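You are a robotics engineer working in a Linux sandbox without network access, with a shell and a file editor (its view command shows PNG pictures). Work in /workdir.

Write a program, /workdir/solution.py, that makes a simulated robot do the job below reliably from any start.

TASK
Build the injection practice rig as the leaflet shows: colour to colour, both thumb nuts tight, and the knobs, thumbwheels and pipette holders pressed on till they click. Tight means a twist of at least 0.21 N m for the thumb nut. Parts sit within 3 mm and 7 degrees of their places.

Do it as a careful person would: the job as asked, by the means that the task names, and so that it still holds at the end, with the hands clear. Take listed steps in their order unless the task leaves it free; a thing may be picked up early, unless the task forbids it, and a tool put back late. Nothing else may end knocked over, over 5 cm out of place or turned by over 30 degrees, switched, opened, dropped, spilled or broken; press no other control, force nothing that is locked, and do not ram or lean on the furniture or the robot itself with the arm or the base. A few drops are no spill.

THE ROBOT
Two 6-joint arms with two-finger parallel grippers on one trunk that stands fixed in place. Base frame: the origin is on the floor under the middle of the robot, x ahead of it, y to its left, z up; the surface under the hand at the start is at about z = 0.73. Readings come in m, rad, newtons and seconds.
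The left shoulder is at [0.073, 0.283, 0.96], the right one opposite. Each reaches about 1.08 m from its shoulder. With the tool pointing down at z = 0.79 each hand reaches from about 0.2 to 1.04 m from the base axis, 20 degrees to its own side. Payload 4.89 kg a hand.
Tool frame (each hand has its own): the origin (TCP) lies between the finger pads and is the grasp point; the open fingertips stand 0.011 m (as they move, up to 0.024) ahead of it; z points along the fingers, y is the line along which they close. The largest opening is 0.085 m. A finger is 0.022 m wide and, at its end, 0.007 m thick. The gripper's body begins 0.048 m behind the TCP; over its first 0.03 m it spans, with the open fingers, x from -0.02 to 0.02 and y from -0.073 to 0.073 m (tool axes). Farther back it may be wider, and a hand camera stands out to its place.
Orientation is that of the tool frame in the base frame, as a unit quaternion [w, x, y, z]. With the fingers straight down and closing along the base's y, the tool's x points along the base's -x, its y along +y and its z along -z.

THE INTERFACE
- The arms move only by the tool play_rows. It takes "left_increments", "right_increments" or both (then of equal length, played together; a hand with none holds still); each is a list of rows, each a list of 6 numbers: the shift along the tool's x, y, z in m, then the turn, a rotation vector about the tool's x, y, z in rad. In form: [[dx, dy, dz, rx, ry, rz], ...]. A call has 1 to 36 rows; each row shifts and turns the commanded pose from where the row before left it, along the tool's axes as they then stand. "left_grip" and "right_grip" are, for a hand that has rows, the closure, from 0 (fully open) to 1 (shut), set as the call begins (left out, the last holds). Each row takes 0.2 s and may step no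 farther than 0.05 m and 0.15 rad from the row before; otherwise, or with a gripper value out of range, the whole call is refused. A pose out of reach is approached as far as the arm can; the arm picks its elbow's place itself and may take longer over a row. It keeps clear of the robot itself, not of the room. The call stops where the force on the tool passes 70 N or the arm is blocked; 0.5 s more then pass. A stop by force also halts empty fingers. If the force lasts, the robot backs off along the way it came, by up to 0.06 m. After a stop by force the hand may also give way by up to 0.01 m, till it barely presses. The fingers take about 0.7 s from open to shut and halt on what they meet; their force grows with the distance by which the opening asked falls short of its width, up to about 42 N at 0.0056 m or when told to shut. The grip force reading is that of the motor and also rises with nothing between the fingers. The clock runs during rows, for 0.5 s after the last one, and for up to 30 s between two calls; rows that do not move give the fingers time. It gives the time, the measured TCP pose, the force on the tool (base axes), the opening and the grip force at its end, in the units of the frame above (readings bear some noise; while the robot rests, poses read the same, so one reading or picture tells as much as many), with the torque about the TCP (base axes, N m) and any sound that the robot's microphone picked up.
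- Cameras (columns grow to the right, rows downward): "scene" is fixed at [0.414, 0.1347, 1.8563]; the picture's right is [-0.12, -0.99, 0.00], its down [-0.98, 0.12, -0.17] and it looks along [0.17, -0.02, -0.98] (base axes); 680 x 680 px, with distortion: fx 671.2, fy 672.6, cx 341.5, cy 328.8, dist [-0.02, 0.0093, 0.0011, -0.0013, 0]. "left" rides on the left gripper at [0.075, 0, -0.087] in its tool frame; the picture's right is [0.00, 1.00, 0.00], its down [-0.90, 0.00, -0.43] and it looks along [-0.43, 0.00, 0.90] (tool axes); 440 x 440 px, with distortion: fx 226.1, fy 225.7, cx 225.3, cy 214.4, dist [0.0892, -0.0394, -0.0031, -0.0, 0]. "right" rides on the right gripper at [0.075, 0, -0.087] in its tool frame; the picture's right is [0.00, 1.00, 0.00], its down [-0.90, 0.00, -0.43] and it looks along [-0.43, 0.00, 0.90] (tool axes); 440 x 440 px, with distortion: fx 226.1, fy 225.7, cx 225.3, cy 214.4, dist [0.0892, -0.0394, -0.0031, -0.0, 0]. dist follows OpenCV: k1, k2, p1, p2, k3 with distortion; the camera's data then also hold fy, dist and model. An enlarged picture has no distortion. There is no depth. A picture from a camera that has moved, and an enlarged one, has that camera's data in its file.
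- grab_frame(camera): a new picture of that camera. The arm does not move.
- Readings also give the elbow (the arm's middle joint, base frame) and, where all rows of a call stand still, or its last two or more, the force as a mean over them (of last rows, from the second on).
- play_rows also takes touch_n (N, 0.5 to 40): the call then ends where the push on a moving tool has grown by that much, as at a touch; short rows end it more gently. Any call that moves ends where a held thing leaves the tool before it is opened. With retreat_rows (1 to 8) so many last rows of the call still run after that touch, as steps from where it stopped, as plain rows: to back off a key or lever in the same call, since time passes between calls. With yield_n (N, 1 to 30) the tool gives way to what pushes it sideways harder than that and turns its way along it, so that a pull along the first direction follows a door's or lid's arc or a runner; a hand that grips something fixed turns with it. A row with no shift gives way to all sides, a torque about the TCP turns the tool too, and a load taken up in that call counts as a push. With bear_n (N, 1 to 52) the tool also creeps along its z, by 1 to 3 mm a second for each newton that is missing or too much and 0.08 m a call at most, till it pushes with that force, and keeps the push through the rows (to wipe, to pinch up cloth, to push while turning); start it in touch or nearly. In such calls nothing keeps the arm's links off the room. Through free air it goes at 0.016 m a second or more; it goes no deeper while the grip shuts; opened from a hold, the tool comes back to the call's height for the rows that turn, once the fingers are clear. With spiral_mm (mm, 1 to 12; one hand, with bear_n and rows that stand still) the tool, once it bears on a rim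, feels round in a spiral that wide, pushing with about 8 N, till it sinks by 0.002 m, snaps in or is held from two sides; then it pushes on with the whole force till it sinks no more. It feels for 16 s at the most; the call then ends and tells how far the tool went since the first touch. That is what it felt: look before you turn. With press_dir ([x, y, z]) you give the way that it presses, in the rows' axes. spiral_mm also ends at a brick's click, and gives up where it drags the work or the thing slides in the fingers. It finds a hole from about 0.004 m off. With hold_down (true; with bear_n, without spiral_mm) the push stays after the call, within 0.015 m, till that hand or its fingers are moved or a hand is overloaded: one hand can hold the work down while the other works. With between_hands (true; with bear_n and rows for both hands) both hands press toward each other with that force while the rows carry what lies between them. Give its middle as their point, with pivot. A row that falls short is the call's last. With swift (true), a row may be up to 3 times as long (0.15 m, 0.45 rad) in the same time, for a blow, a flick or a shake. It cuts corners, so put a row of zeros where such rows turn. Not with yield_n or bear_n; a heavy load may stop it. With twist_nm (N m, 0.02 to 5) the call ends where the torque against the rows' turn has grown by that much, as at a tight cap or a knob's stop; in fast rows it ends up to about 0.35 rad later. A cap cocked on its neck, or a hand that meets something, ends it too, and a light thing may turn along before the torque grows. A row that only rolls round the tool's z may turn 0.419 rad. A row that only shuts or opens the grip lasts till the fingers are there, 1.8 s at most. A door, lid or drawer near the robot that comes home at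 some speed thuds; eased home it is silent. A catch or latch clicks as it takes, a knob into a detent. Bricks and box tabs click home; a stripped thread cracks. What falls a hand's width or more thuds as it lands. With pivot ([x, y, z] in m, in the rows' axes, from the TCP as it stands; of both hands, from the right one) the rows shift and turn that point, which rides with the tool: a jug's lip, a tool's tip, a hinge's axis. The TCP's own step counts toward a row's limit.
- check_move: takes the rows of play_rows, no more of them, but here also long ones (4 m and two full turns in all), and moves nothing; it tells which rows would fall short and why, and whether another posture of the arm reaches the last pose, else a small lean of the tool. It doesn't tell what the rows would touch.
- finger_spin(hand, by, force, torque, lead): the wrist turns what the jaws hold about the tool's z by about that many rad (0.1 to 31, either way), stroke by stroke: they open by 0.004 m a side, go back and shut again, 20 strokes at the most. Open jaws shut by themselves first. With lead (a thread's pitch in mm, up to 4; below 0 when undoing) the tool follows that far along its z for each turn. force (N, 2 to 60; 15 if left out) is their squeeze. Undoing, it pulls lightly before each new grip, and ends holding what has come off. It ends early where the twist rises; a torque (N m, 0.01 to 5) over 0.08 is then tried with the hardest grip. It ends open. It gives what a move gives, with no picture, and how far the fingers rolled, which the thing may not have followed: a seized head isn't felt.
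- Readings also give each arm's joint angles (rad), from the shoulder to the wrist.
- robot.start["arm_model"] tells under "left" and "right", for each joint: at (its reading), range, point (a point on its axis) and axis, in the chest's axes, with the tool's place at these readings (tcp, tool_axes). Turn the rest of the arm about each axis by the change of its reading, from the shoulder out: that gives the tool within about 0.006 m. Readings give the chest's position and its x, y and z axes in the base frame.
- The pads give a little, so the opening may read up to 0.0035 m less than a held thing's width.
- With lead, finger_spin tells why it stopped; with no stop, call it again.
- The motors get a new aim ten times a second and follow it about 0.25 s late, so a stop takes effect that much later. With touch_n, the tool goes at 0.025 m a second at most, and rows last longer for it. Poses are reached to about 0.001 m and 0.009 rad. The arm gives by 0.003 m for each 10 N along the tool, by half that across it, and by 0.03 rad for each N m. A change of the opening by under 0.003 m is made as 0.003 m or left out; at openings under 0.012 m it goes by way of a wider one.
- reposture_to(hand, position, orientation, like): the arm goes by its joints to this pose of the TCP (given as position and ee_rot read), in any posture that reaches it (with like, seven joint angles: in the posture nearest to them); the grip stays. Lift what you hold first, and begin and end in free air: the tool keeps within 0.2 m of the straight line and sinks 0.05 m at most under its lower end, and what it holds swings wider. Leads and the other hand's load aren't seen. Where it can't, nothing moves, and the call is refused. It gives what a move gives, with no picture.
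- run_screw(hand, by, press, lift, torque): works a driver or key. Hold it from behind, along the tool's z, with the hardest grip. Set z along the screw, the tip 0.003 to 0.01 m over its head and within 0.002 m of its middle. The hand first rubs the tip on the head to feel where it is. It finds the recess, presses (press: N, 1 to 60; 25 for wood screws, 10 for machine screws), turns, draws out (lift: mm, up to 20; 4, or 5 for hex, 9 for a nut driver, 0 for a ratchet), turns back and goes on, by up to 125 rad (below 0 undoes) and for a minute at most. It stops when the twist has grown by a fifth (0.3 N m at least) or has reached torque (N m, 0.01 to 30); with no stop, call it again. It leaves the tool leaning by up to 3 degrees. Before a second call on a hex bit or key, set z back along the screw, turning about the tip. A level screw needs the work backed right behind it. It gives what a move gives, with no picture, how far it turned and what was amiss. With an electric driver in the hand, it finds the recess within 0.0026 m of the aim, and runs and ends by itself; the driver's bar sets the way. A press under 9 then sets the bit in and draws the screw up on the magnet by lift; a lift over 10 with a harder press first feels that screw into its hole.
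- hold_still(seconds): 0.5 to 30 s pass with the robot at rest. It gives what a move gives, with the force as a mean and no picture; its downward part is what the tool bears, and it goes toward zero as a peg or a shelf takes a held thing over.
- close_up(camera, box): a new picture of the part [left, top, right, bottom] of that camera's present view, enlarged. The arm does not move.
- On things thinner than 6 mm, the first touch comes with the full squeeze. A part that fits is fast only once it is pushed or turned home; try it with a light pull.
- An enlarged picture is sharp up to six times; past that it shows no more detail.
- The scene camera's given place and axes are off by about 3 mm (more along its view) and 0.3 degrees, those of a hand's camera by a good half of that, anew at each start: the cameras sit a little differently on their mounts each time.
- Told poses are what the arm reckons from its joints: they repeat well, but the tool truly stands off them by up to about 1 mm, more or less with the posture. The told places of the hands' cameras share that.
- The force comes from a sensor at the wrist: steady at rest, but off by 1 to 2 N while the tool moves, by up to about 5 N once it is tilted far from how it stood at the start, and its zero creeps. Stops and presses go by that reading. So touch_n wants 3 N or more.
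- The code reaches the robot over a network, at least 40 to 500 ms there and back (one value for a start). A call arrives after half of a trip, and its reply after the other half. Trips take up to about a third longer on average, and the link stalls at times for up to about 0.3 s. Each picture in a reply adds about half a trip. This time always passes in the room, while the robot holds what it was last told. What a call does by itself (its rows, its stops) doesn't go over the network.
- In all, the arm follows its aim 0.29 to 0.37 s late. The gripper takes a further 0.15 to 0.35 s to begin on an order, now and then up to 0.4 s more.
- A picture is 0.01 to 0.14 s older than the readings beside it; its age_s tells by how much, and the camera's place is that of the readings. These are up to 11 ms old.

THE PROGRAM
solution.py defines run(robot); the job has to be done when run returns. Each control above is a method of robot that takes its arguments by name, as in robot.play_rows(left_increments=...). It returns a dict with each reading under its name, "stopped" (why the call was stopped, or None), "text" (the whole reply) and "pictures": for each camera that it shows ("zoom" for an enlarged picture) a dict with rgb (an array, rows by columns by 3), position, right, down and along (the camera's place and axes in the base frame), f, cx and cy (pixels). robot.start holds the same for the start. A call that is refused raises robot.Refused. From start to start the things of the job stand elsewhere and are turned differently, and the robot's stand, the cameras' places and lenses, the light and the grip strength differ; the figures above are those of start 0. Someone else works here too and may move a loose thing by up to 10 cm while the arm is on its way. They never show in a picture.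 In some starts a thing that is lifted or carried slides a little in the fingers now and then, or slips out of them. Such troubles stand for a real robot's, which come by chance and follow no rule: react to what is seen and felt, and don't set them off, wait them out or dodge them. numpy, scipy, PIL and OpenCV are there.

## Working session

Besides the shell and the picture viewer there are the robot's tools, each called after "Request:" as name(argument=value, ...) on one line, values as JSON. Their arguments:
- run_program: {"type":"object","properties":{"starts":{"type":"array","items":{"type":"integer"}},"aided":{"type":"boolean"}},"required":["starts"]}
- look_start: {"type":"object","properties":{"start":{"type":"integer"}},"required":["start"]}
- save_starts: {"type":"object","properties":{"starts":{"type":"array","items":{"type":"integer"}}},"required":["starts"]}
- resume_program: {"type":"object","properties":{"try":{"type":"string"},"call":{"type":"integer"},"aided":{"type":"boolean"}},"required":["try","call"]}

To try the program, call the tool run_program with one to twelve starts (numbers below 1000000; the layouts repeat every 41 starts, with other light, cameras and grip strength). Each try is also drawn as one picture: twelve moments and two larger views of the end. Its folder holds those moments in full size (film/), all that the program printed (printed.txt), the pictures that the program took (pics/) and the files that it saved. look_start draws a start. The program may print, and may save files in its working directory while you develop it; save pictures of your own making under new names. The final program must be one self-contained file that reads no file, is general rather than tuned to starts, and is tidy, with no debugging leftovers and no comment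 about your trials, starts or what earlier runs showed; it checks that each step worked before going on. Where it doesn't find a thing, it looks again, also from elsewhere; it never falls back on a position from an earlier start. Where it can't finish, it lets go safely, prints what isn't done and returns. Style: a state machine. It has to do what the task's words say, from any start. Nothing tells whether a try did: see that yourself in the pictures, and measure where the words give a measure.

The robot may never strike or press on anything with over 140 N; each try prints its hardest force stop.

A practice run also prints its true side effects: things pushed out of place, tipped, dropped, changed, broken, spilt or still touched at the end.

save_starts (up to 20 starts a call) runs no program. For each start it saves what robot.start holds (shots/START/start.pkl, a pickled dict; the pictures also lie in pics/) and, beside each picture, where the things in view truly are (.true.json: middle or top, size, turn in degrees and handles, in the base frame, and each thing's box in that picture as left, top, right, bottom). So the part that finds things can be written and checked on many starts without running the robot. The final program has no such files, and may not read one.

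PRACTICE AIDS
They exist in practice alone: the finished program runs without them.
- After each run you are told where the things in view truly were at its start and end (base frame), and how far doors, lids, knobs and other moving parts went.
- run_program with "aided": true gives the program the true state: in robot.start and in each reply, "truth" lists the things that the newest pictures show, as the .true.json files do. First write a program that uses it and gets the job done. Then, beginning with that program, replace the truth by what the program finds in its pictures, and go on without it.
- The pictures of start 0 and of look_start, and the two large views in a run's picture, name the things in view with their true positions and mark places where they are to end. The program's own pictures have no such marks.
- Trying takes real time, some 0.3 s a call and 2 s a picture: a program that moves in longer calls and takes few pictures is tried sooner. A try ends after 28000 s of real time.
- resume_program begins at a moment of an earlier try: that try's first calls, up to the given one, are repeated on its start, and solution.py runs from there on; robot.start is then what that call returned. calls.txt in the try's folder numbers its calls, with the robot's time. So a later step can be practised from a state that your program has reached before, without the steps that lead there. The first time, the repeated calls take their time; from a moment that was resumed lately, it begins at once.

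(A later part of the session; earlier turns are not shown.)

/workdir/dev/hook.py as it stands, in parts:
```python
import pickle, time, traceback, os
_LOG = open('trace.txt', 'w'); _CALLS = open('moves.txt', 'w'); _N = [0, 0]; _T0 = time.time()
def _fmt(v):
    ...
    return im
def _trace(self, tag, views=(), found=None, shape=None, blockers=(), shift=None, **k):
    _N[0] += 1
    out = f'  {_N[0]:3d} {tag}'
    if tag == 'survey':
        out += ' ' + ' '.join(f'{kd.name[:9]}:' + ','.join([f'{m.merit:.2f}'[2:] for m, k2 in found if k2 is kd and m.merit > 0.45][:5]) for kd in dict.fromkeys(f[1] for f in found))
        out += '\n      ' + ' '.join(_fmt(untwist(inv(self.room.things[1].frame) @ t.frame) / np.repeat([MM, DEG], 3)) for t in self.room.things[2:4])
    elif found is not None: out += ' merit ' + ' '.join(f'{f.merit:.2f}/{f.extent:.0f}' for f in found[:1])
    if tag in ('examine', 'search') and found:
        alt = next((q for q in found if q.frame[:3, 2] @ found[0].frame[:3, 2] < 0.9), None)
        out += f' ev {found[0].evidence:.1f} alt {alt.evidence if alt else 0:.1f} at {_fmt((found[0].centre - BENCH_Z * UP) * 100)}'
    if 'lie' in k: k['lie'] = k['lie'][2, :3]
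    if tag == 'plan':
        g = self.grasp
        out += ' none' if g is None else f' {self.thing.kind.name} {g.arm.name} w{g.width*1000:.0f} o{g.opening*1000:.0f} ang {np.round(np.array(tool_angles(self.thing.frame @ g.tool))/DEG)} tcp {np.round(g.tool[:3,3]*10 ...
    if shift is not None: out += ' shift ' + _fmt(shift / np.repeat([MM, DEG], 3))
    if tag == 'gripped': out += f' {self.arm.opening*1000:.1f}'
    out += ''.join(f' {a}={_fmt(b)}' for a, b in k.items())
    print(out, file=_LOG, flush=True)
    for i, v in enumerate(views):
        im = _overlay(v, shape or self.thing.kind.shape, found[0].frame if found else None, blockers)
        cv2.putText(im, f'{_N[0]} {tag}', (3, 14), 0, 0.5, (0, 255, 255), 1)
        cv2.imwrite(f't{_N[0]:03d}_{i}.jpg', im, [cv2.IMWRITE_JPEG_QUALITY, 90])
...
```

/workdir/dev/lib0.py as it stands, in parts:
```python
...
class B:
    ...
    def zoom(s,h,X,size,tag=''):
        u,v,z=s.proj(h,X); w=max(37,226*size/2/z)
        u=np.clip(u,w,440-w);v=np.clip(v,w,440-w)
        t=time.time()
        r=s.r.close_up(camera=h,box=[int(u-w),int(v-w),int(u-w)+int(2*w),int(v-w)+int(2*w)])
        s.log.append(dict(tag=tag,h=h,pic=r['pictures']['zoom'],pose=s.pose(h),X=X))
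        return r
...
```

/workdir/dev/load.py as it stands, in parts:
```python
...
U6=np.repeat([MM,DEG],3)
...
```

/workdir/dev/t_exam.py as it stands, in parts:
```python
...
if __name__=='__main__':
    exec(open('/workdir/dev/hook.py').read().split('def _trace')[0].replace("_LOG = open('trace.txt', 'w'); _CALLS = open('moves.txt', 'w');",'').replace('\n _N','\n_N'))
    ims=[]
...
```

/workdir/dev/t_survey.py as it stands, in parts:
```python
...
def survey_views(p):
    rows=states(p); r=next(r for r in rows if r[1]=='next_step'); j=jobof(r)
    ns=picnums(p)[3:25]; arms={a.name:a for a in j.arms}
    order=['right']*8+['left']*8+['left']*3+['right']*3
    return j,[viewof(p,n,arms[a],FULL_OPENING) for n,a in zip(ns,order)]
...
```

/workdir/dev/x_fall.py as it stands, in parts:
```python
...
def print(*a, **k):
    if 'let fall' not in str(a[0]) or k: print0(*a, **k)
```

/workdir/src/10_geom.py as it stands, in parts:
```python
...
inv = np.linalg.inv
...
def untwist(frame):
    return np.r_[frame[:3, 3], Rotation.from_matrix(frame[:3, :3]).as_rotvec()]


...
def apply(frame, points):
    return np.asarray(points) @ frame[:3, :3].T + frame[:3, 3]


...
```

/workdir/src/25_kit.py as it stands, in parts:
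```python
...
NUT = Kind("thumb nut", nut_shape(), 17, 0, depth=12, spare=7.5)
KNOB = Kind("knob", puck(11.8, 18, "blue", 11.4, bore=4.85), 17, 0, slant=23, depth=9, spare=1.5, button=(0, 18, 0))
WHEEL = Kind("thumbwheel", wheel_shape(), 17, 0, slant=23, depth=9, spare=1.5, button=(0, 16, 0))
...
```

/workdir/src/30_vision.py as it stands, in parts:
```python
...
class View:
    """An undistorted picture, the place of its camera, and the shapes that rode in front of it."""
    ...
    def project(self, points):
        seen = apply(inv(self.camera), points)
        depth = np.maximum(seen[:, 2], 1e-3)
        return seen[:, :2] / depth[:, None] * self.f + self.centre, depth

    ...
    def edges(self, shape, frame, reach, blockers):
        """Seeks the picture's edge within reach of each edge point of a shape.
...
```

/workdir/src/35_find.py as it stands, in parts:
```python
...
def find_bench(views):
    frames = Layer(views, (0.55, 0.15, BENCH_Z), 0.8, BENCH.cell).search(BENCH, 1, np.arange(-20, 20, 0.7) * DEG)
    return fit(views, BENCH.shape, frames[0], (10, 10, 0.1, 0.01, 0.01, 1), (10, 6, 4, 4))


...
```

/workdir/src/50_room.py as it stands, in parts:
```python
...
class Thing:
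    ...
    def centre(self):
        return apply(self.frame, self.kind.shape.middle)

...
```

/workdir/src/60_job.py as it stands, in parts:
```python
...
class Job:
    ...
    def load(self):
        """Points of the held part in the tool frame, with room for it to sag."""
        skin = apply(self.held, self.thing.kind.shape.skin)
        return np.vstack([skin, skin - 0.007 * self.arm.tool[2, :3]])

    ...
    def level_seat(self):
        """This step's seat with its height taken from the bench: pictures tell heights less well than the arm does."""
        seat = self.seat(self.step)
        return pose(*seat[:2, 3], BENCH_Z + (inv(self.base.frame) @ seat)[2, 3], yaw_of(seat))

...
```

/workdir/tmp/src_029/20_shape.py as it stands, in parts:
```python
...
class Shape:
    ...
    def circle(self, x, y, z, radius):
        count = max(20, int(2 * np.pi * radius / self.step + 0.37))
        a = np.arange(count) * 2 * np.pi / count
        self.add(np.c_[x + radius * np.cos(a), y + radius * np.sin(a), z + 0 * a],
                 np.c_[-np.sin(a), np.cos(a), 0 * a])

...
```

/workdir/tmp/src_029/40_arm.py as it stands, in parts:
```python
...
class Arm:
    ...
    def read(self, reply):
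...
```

View /workdir/tmp/a.png

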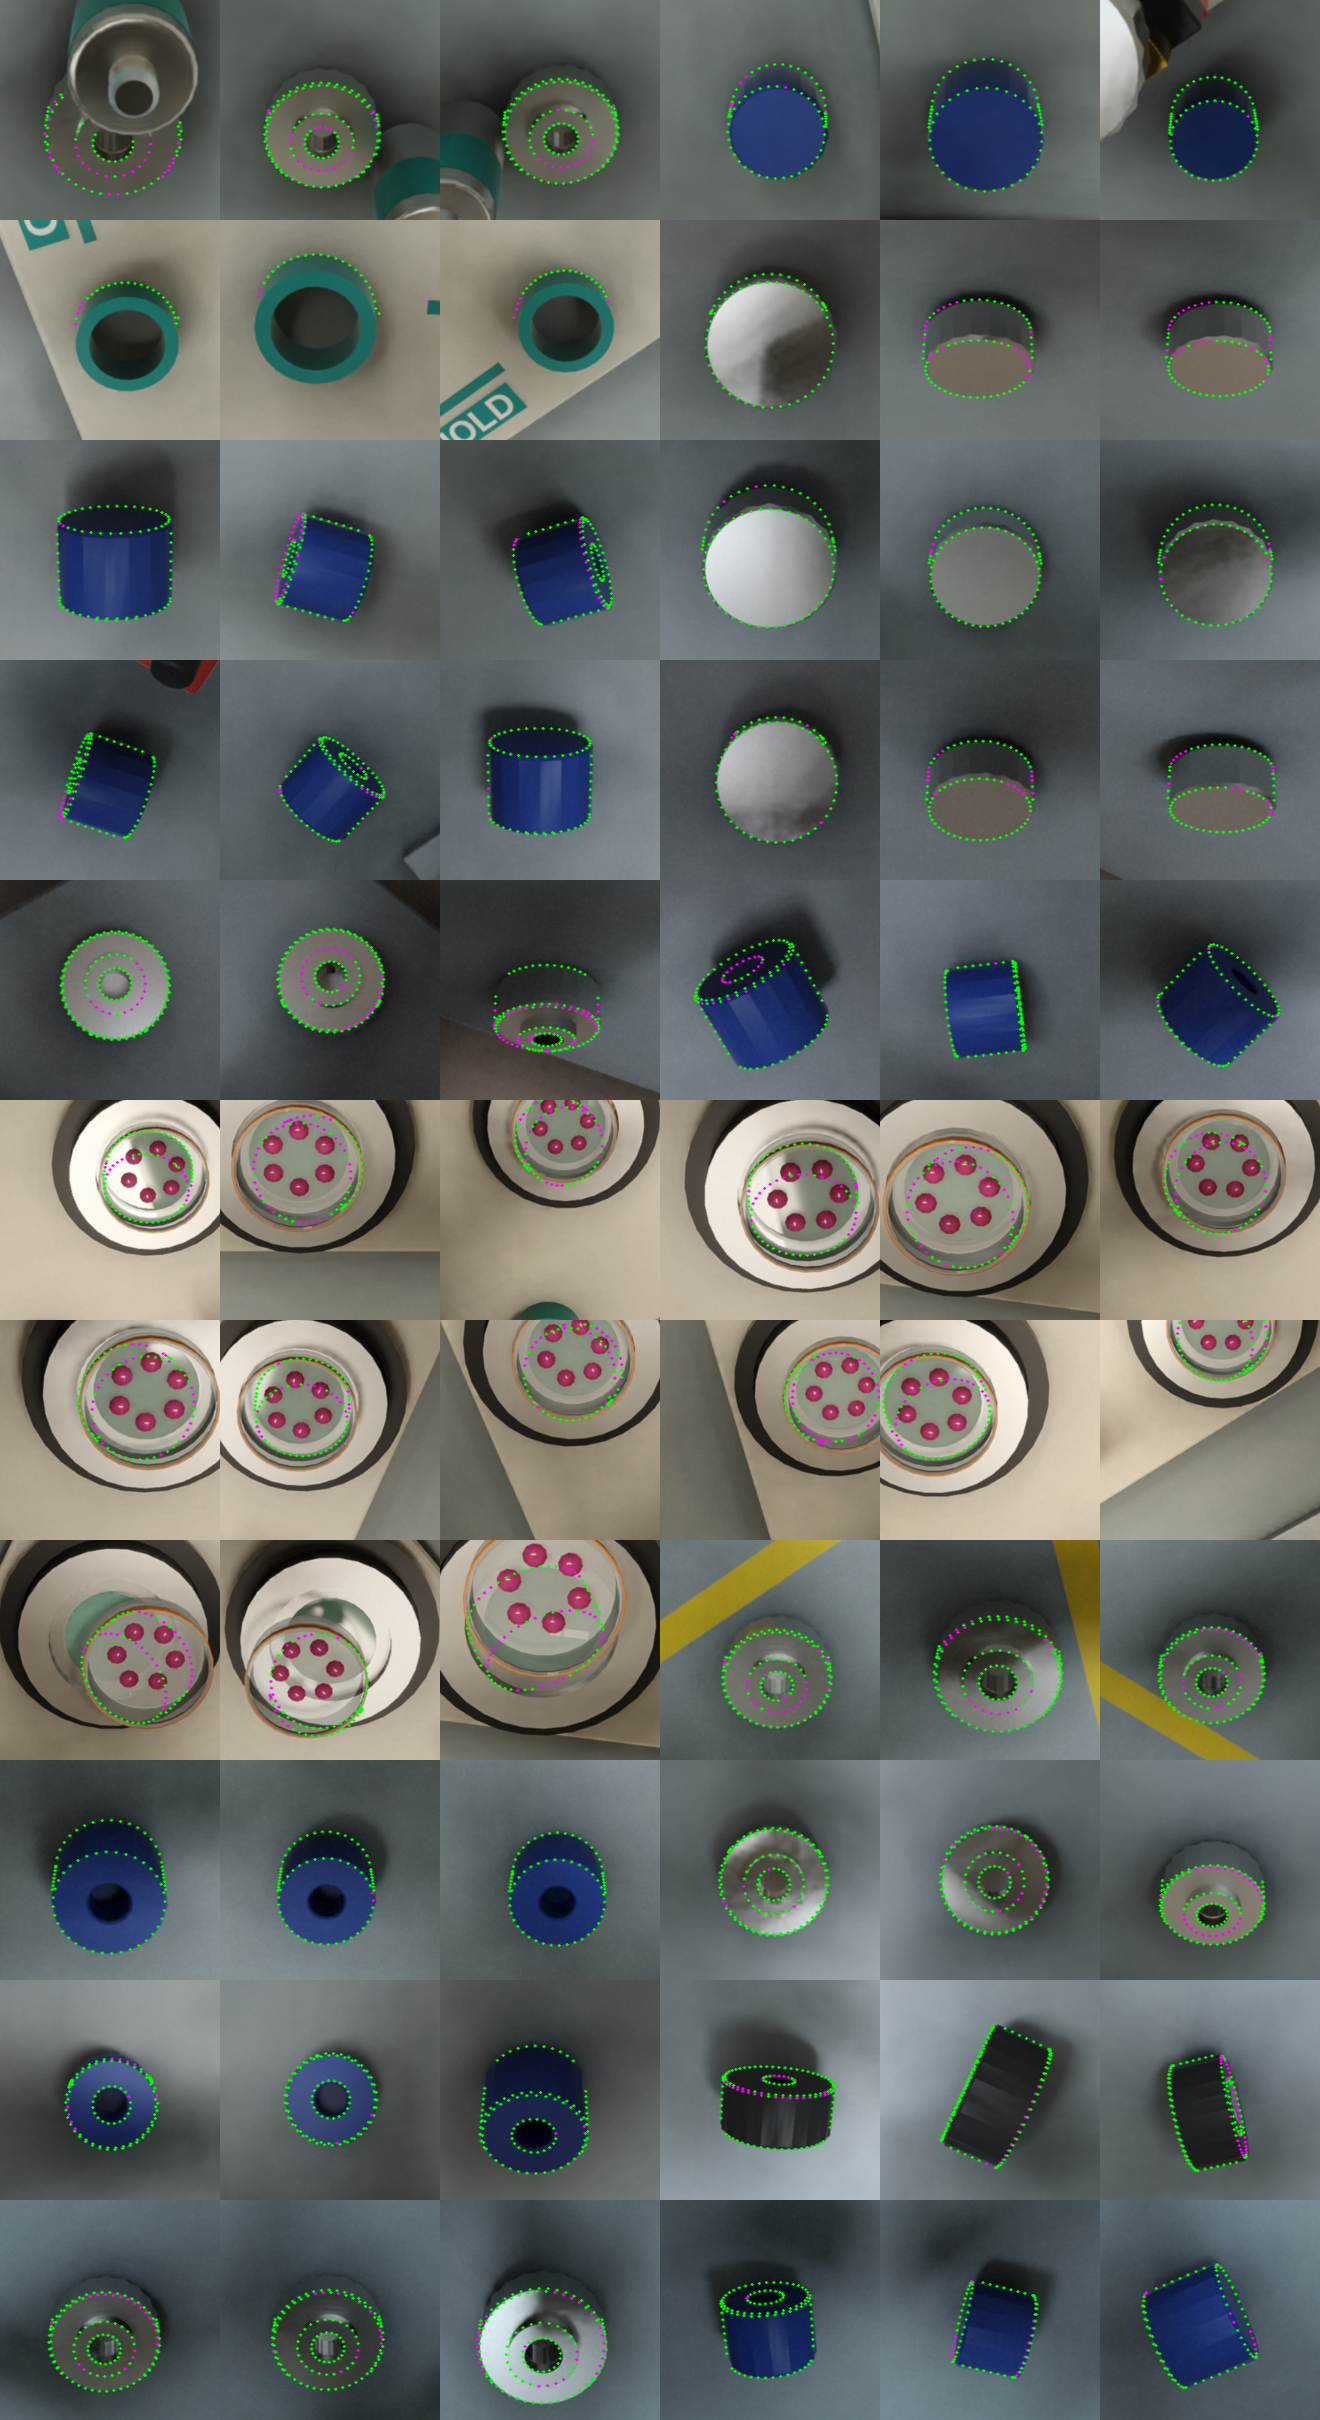

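```bash
cd /workdir && head -24 runs/031_start18/trace.txt | cut -c1-420; cat dev/t_survey.py; python - <<'E'
import json,glob
for f in glob.glob('/workdir/shots/18/pics/*scene*.true.json'):
    j=json.load(open(f)); j=j if isinstance(j,list) else j.get('things',j)
    print([(t['name'][:14],[round(v,3) for v in t['centre'][:2]]) for t in j])
E
```

```text
    1 survey stage ins:84 dish:88,87,50 riser:79,73,79,72,68 teal coar:91,58,55,51 red coars:93,51,51,51,47 fine driv:85,86,77,79 gold arm:92,84,64,61,56 thumb nut:66,71,48,60,54 knob:89,79,48 teal barr: red barre:63 thumbwhee:88
      [94.6 0.2 58.3 -6.3 0.0 179.3] [-95.0 0.4 58.3 -0.0 4.0 0.4] missing=['teal barrel', 'thumbwheel']
== call 38 t=59 cpu=26 real=160 stage insert
    2 search merit 0.55/145 ev 3.0 alt 2.3 at [60.3 22.0 7.3]
    3 examine merit 0.47/98 ev 1.7 alt 0.5 at [61.2 22.2 0.9] lie=[0.00 0.00 1.00]
    4 search merit 0.55/82 ev 2.3 alt 1.3 at [60.5 8.1 0.9]
    5 examine merit 0.52/33 ev 1.3 alt 0.1 at [60.5 8.1 0.8] lie=[0.00 0.00 1.00]
    6 search merit 0.50/321 ev 3.6 alt 2.8 at [89.6 7.9 3.8]
    7 examine merit 0.08/193 ev -3.0 alt -3.2 at [80.6 -2.0 4.3] lie=[0.00 0.00 1.00]
    8 search merit 0.60/80 ev 2.7 alt 2.3 at [59.9 20.3 9.4]
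    9 examine merit 0.47/183 ev 2.3 alt 1.8 at [61.4 22.0 1.8] lie=[0.00 0.00 1.00]
   10 search merit 0.38/205 ev 1.2 alt 0.9 at [73.7 41.0 0.9]
   11 search merit 0.43/45 ev 0.9 alt -0.3 at [59.6 -19.9 11.9]
   12 examine merit 0.09/177 ev -2.8 alt -3.1 at [60.9 -17.8 3.9] lie=[0.00 0.00 1.00]
   13 search merit 0.19/98 ev -1.0 alt -1.1 at [46.3 -2.4 3.8]
   14 search merit 0.63/59 ev 2.5 alt -0.0 at [75.7 -12.0 2.2]
   15 search merit 0.78/326 ev 8.7 alt 3.3 at [42.5 34.2 2.3]
   16 examine merit 0.80/305 ev 8.7 alt 0.7 at [42.5 34.1 2.3] lie=[-0.00 0.01 1.00]
   17 search merit 0.58/204 ev 4.0 alt 4.0 at [74.0 20.3 0.7]
   18 examine merit 0.33/157 ev 0.4 alt -0.6 at [74.2 20.5 1.2] lie=[0.00 0.00 1.00]
   19 examine merit 0.60/66 ev 2.4 alt 1.8 at [61.5 22.1 1.4] lie=[-0.03 -0.28 -0.96]
   20 plan stage insert left w58 o72 ang [-103.  -25.] tcp [-0. -1. 28.] RELAY up [0. 0. 1.]
   21 approach merit 0.66/187
   22 gripped 57.6 left=0.19
exec(open('/workdir/dev/load.py').read())
def survey_views(p):
    rows=states(p); r=next(r for r in rows if r[1]=='next_step'); j=jobof(r)
    ns=picnums(p)[3:25]; arms={a.name:a for a in j.arms}
    order=['right']*8+['left']*8+['left']*3+['right']*3
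    return j,[viewof(p,n,arms[a],FULL_OPENING) for n,a in zip(ns,order)]
if __name__=='__main__':
  for p in sys.argv[1:]:
    j,views=survey_views(p); room=j.room
    b=Survey(views,apply(room.bench,[0.36,0.36,0]),0.46); known=[(t.kind.shape,t.frame) for t in room.things[:4]]
    for kind in (DISH,*BARREL.values(),NUT):
        ms=b.matches(kind,6,known)
        print(p,kind.name,[(round(m.merit,2),round(m.extent),(m.centre[:2]*100).round(1).tolist()) for m in sorted(ms,key=lambda m:-m.merit)[:4]])
[('injection rig ', [0.651, 0.149]), ('riser block', [0.465, 0.242]), ('teal coarse dr', [0.719, 0.419]), ('fine drive', [0.868, 0.519]), ('gold holder ar', [0.622, 0.403]), ('teal injector ', [0.425, 0.341]), ('riser block', [0.514, 0.179]), ('red coarse dri', [0.608, -0.061]), ('fine drive', [0.438, 0.092]), ('gold holder ar', [0.483, -0.021]), ('red injector b', [0.757, -0.12]), ('round stage in', [0.709, 0.527]), ('practice dish', [0.608, -0.171]), ('thumb nut', [0.565, 0.492]), ('blue drive kno', [0.412, 0.423]), ('black injector', [0.865, 0.452])]
```

```bash
cd /workdir && cat > tmp/q3.py <<'E'
import sys; sys.argv=['x']
exec(open('/workdir/dev/t_survey.py').read())
exec(open('/workdir/dev/hook.py').read().split('def _trace')[0].replace("_LOG = open('trace.txt', 'w'); _CALLS = open('moves.txt', 'w'); ",''))
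j,views=survey_views('031_start18')
print([untwist(a.correction)/U6 for a in j.arms])
ims=[]
for v in views[:16]:
    im=cv2.resize(np.clip(v.image,0,255).astype(np.uint8)[:,:,::-1],(400,400)); k=400/v.size
    for t in j.room.things:
        s=None if t.lost else v.edges(t.kind.shape,t.frame,0.0007,())
        if s:
            for p,c in zip(v.project(s[0])[0][::2],s[3][::2]): cv2.circle(im,tuple((p*k*16).astype(int).tolist()),8,(0,255,0) if c>0.4 else (255,0,255),-1,cv2.LINE_AA,4)
    ims.append(im)
cv2.imwrite('/workdir/tmp/a.png',np.vstack([np.hstack(ims[i:i+4]) for i in range(0,16,4)]))
print([(t.kind.name,t.centre[:2].round(3).tolist()) for t in j.room.things if t.kind in (WHEEL,NUT,KNOB)])
E
python tmp/q3.py
```

```text
[array([ 0.63, -0.82,  2.19,  0.15,  0.06,  0.03]), array([-0.12, -2.86,  1.35,  0.15, -0.02, -0.  ])]
[('knob', [0.888, -0.159]), ('thumbwheel', [0.865, 0.452]), ('knob', [0.412, 0.424]), ('thumb nut', [0.566, 0.493]), ('thumb nut', [0.818, -0.029]), ('thumbwheel', [0.674, 0.141])]
```

View /workdir/tmp/a.png

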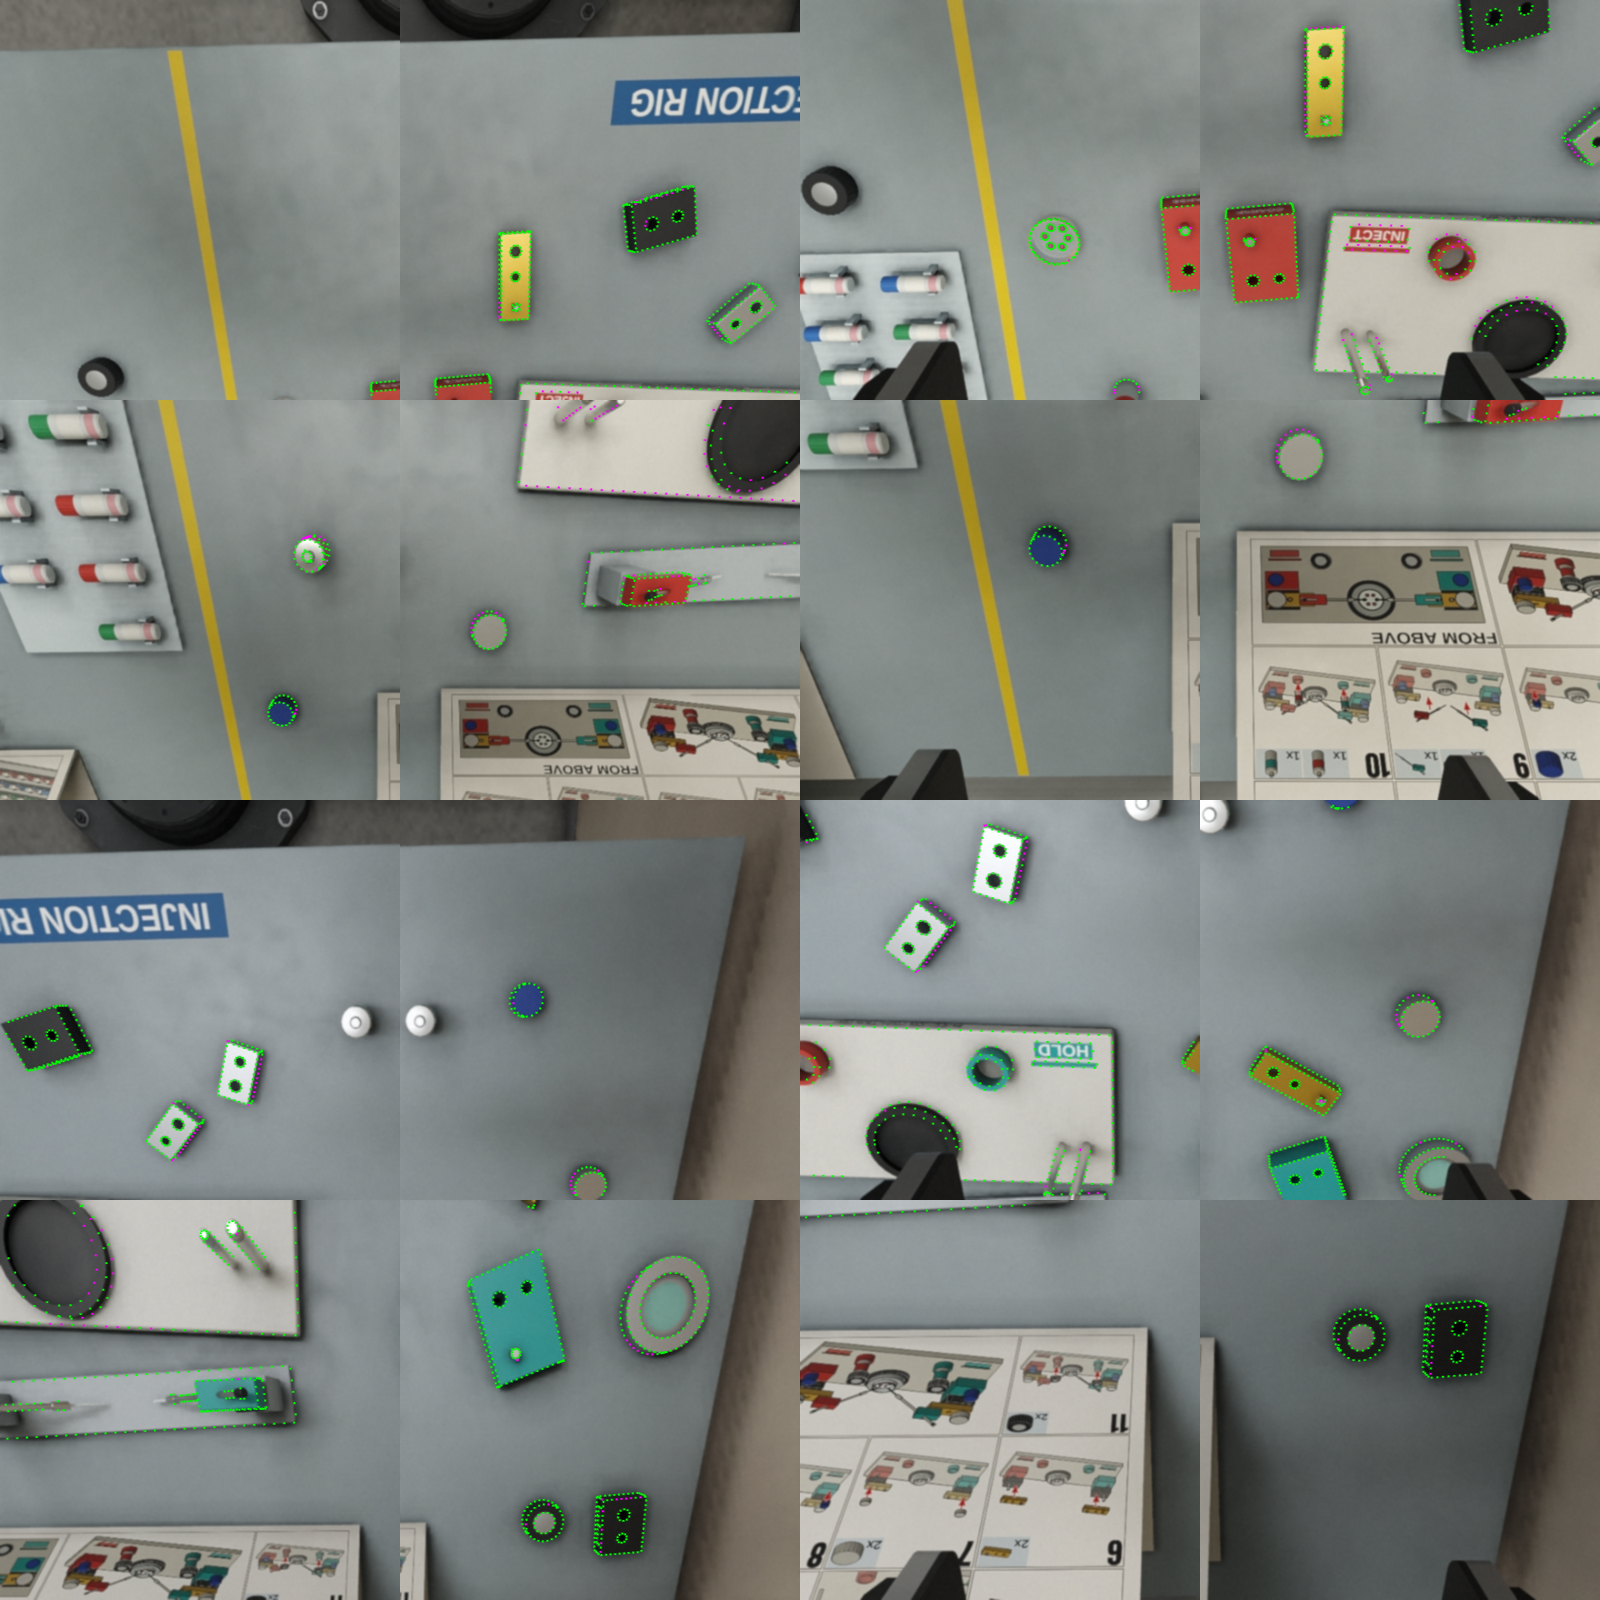

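```bash
cd /workdir && ls runs/031_start18/pics | head -8; ls runs/031_start18/film | head -3; python - <<'E'
import cv2,glob,numpy as np
a=cv2.imread(glob.glob('/workdir/shots/18/pics/*scene*.png')[0]); fs=sorted(glob.glob('/workdir/runs/031_start18/film/*'))
z=cv2.imread(sorted(glob.glob('/workdir/runs/031_start18/pics/*zoom.png'))[0])
cv2.imwrite('/workdir/tmp/a.png',np.hstack([cv2.resize(i,(680,680)) for i in (a,z)]))
E
```

```text
000_left.json
000_left.png
000_right.json
000_right.png
000_scene.json
000_scene.png
001_zoom.json
001_zoom.png
00_0s.png
01_55s.png
02_119s.png
```

View /workdir/tmp/a.png

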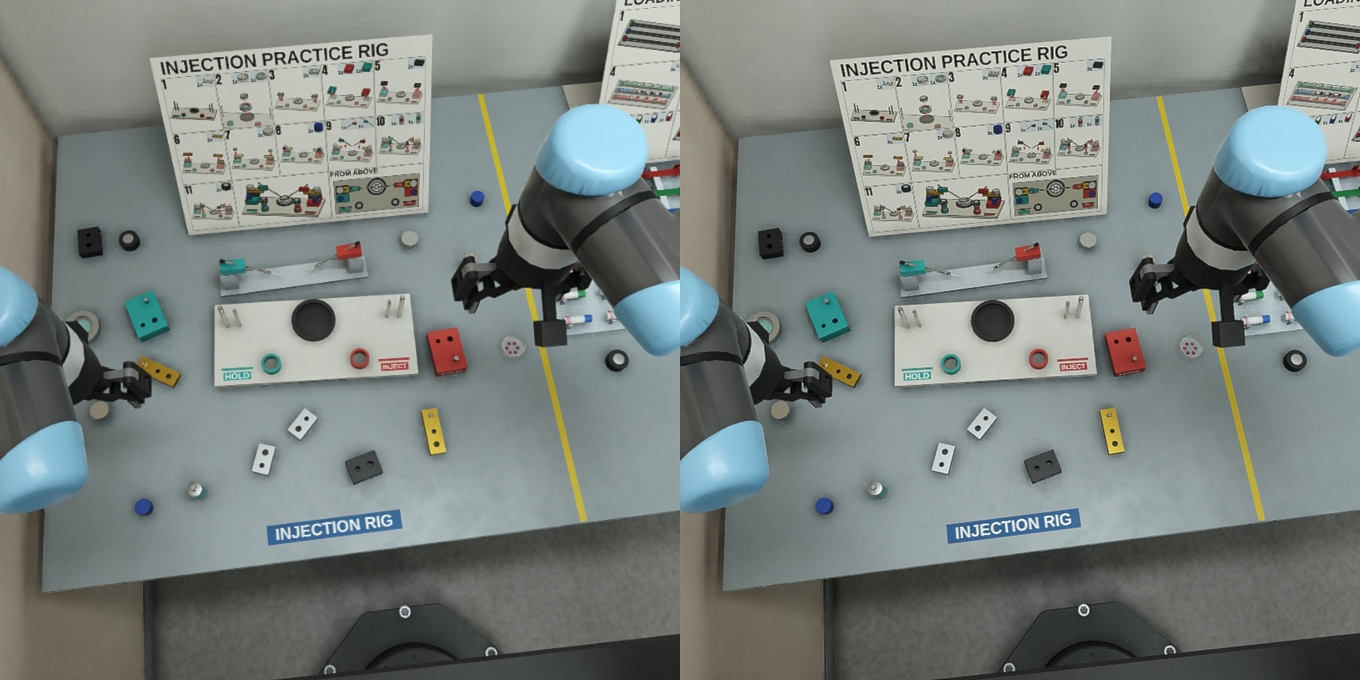

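```bash
cd /workdir && cat > tmp/q4.py <<'E'
exec(open('/workdir/dev/load.py').read())
ims=[]
for i in range(26):
    s=pickle.load(open(f'/workdir/shots/{i}/start.pkl','rb'))
    vs=[]
    for n in ('scene','right','left'):
        p=dict(s['pictures'][n]); K=np.array([[p['f'],0,p['cx']],[0,p['f'],p['cy']],[0,0,1]]); p['rgb']=cv2.undistort(p['rgb'],K,np.array(p['dist'])); vs.append(View(p))
    b=find_bench(vs)
    X,Y=np.meshgrid(np.linspace(0.8,0,200),np.linspace(0.1,-0.45,138),indexing='ij')
    P=apply(b,np.c_[X.ravel(),Y.ravel(),0*X.ravel()])
    im=np.hstack([cv2.remap(v.image,*v.project(P)[0].reshape(200,138,2).astype(np.float32).transpose(2,0,1),cv2.INTER_LINEAR) for v in vs[:2]]).clip(0,255).astype(np.uint8)[:,:,::-1].copy()
    cv2.putText(im,str(i),(3,195),0,0.5,(0,255,255),1); im[:,-2:]=255; ims.append(im)
    t=json.load(open(glob.glob(f'/workdir/shots/{i}/pics/*scene*.true.json')[0])); t=t if isinstance(t,list) else t['things']
    q=apply(inv(b),[x['centre'] for x in t]); print(i,q[:,:2].min(0),q[:,:2].max(0),end=' | ')
while len(ims)%6: ims.append(ims[0]*0)
cv2.imwrite('/workdir/tmp/a.png',np.vstack([np.hstack(ims[i:i+6]) for i in range(0,len(ims),6)]))
E
python tmp/q4.py
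```

```text
0 [0.12 0.03] [0.6  0.76] | 1 [0.13 0.04] [0.63 0.71] | 2 [0.11 0.03] [0.57 0.75] | 3 [0.16 0.03] [0.63 0.75] | 4 [0.11 0.02] [0.62 0.72] | 5 [0.11 0.02] [0.5  0.77] | 6 [0.09 0.04] [0.62 0.77] | 7 [ 0.11 -0.01] [0.52 0.74] | 8 [0.11 0.05] [0.53 0.74] | 9 [0.17 0.03] [0.56 0.77] | 10 [ 0.13 -0.01] [0.59 0.74] | 11 [0.08 0.04] [0.54 0.73] | 12 [0.09 0.06] [0.61 0.72] | 13 [0.12 0.03] [0.65 0.73] | 14 [ 0.09 -0.03] [0.52 0.74] | 15 [0.14 0.03] [0.59 0.71] | 16 [ 0.12 -0.02] [0.54 0.75] | 17 [0.08 0.07] [0.6  0.76] | 18 [0.11 0.05] [0.56 0.74] | 19 [0.18 0.06] [0.61 0.74] | 20 [0.08 0.09] [0.56 0.75] | 21 [ 0.15 -0.05] [0.62 0.7 ] | 22 [0.14 0.04] [0.57 0.76] | 23 [0.1  0.04] [0.46 0.76] | 24 [ 0.11 -0.04] [0.64 0.76] | 25 [ 0.13 -0.03] [0.52 0.75] | 
```

View /workdir/tmp/a.png

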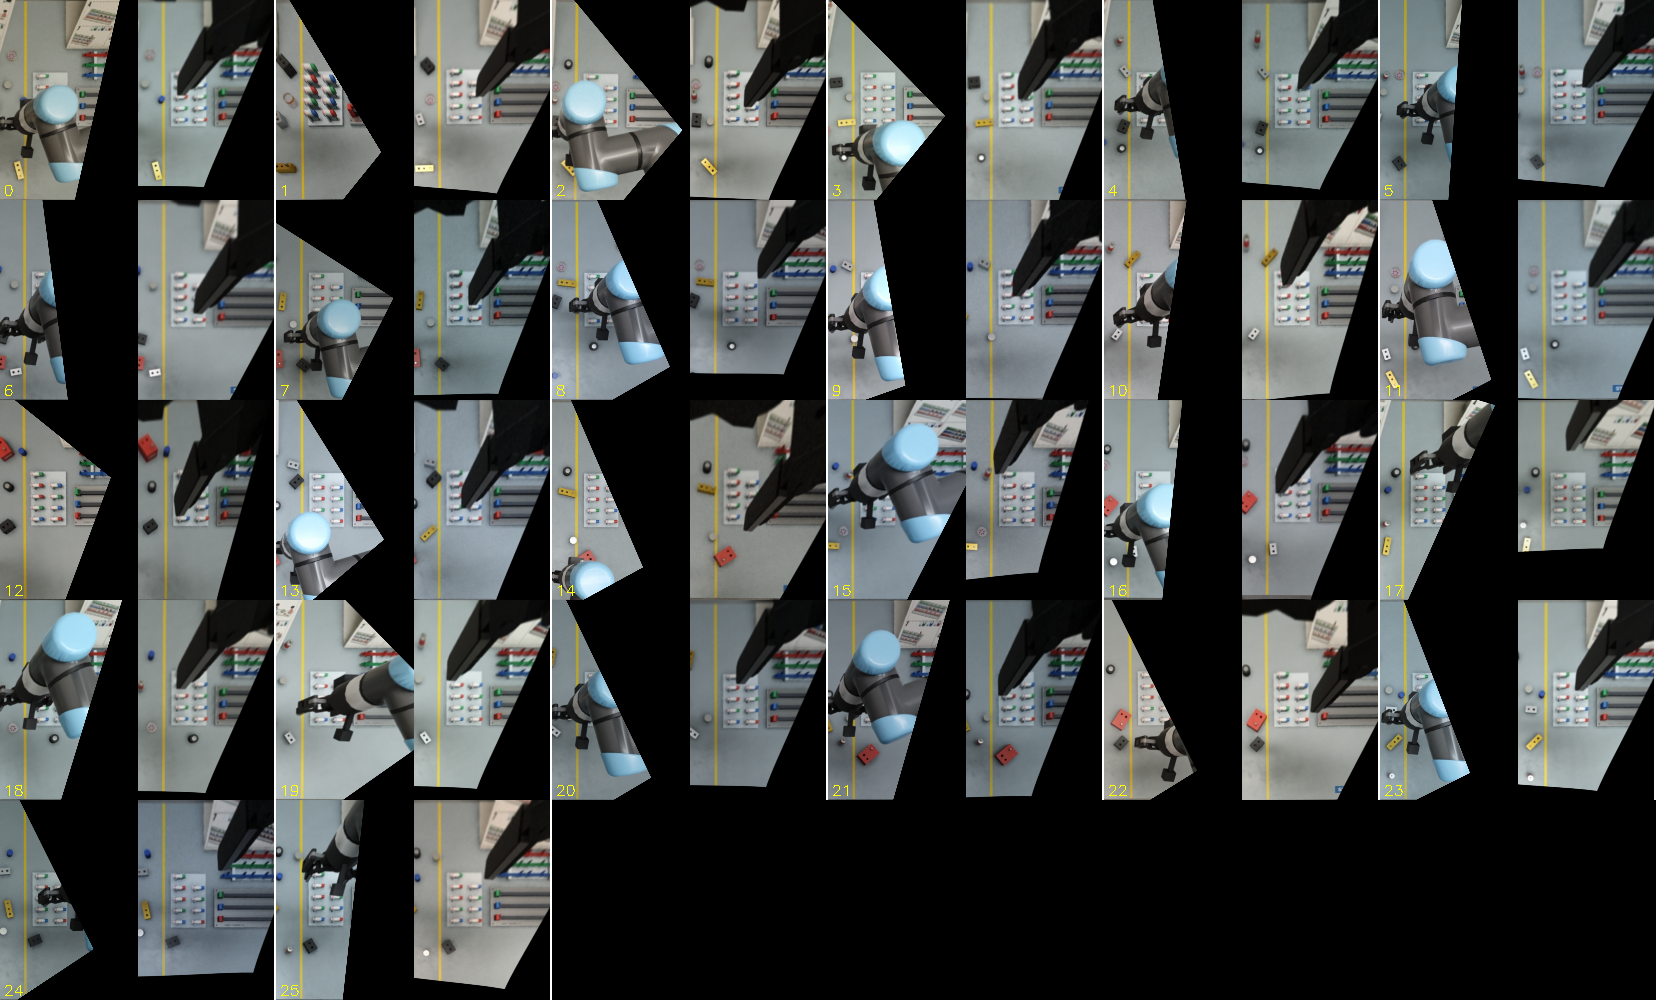

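```bash
cd /workdir && python dev/brief.py 031_start20 031_start17 | sed 's/\(!the_arm_was_held_up \)\+/!heldup* /g' | cut -c1-330; grep -n " base merit" runs/031_start20/trace.txt | awk '{print $2,$5,$7,$8,$12}' | tr '\n' ';'; echo; sed -n '/^  30[2-9]/p' runs/031_start6/trace.txt | cut -c1-150; sed -n '/== .* dish/,/== .* riser/p' runs/031_start20/trace.txt | cut -c1-150
```

```text
## 031_start20
  52 real=224 dish: P9l0 a.92 FALL s.80 e.86^
  86 real=366 riser red: P23l0 a.91 v.29 e.80^ P31l0 a.83 v.87
  121 real=600 teal coarse drive teal: R38l-10 a.92 P42l0 a.94 v.93
  157 real=769 fine drive teal: R56l-35 a.12 s.91 e.87^ R60l-15 a.91 P64l0 a.92 v.91
  196 real=956 fine drive red: P71l0 a.90 FALL s.91 e.85^ P78l0 a.89 v.91
  230 real=1130 gold arm teal: P85l0 a.93 !the_part_slipped_out s.93 e.96/-1.00 R91l50 a.96 R95r-40 a.86 P99r0 a.46 e.93/-0.99 R102r-35 a.92 !heldup* GAVEUP
  328 real=1430 gold arm red: P121r0 a.93 FALL s.89 e.89^ R128r25 a.93 P132l0 a.93 base.29 !the_base_has_moved v.93
  380 real=1676 thumb nut red: P142l0 a.89 FALL s.85 e.87^ P149l1 a.84 T v.90
  448 real=2230 knob red: P164l0 a.81 FALL s.88 e.83/-0.00 R171l0 a.84 R175r55 a.81 P179r0 a.75 pu v.83
  503 real=2467 red pipette holder red: P188r-4 a.90 FALL s.75 e.81/0.92 P195r23 a.83 pu v.89
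  542 real=2745 teal barrel teal: P204r0 a.90 FALL s.72 e.75/0.01 R211r54 a.81 P215r0 a.87 v.85
  586 real=2917 red barrel red: P222r0 a.07 s.85 e.74/0.00 R226r0 a.84 !the_part_slipped_out s.81 e.77/0.00 R232r-35 a.90 P236r0 a.87 FALL !heldup* GAVEUP
  729 real=3317 thumbwheel teal: P255l20 !heldup* P257l20 !heldup* P259l20 !heldup* P261l20 !heldup* P263l20 !heldup* P265l20 !heldup* P267l20 !heldup* P269l20 !heldup* P271l20 !heldup* P273l20 !heldup* P275l20 !heldup* P277l20 !heldup* P279l20 !heldup* P281l20 !heldup* P283l20 !heldup* GAVEUP
  last == call 788 t=1858 cpu=390 real=3770 None | The rig is built.
## 031_start17
  38 real=145 stage insert: P2l0 a.65 v.80
  78 real=320 riser red: P24l0 a.84 v.26 e.74^ P32l0 a.81 low[70.2 59.0 -6.8] v.82
  114 real=567 teal coarse drive teal: P39l0 a.92 FALL s.89 e.85^ P46l0 a.93 v.92
  164 real=847 fine drive teal: R60l20 a.90 P64l0 a.90 FALL s.77 e.78/0.92 R71l-7 a.88 P75l0 a.89 v.91
  231 real=1198 gold arm teal: R89l-15 a.91 P93l0 a.93 FALL s.94 e.94/-0.99 R100l-43 a.94 R104r60 a.92 short8.01 !heldup* GAVEUP
  347 real=1493 gold arm red: P122r0 a.92 FALL s.84 e.90^ P129r0 a.93 v.89
  382 real=1685 thumb nut red: P136r0 a.84 FALL s.73 e.69/-1.00 R143r54 a.69 R147r-35 a.31 e.73/-0.00 R150r-35 a.78 P154r0 a.84 T v.88
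  484 real=2471 knob red: P169r0 a.77 FALL s.86 e.85^ P176r2 a.56 pu v.84
  520 real=2616 red pipette holder red: P185r4 a.87 FALL s.64 e.84^ P192r7 a.87 pu v.82
  557 real=2886 teal barrel teal: P201r0 a.81 FALL s.74 e.81/-0.03 R208r57 a.81 short5.07 !heldup* GAVEUP
  681 real=3151 red barrel red: P226r0 a.86 FALL s.77 e.76/-0.02 R233r56 a.72 P237r0 a.81 v.82
  last == call 747 t=1595 cpu=218 real=3484 None | The rig is built.
6 0.90/374 [0.3 0.1 -0.2];20 0.95/224 [0.6 -0.6 -0.0];27 0.96/291 [-0.3 0.4 0.0];35 0.94/304 [0.4 -2.4 -0.9];46 0.93/310 [-0.2 -0.4 -0.1];53 0.92/277 [-0.3 -0.3 0.4];68 0.92/303 [0.3 0.1 -0.1];82 0.93/273 [0.2 0.0 -0.0];136 0.29/287 [-4.0 4.9 -0.4];139 0.97/279 [-0.7 0.3 0.0];153 0.91/253 [0.2 0.0 0.1];183 0.88/256 [-0.8 0.0 0.2];199 0.94/504 [0.5 0.5 -0.1];219 0.90/377 [-1.0 0.0 -0.1];
  302 plan red barrel left w22 o36 ang [108.   0.] tcp [-0.  0. 42.]
  303 approach merit 0.93/102
  304 gripped 22.0 left=0.25
  305 in hand merit 0.53/96 shift [0.3 0.3 12.5 0.9 3.2 -0.0]
  306 base merit 0.89/356 shift [-0.4 0.2 0.2 -0.1 0.0 0.3]
  307 lowered shift [-1.1 -1.7 -6.3 -1.2 3.1 -1.3] shorts=[20.5 7.2 7.0 6.1 6.4]
  308 in hand merit 0.83/98 shift [0.5 -0.1 6.7 -0.1 -4.0 -0.0]
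  309 base merit 0.88/399 shift [0.0 -0.3 -0.3 -0.0 0.0 -0.0]
== call 52 t=97 cpu=28 real=224 dish
    9 plan dish left w38 o52 ang [139.   0.] tcp [ 0. -0. 27.]
   10 approach merit 0.92/139
   11 gripped 38.0 left=0.71
   12 FALL way
   13 TROUBLE why=let fall
   14 search merit 0.80/242 ev 7.7 alt 3.6 at [65.0 12.7 3.5]
   15 examine merit 0.86/223 ev 8.3 alt 4.6 at [65.0 12.7 3.5] lie=[-0.02 -0.04 1.00]
== call 73 t=140 cpu=43 real=306 riser on the teal side
```

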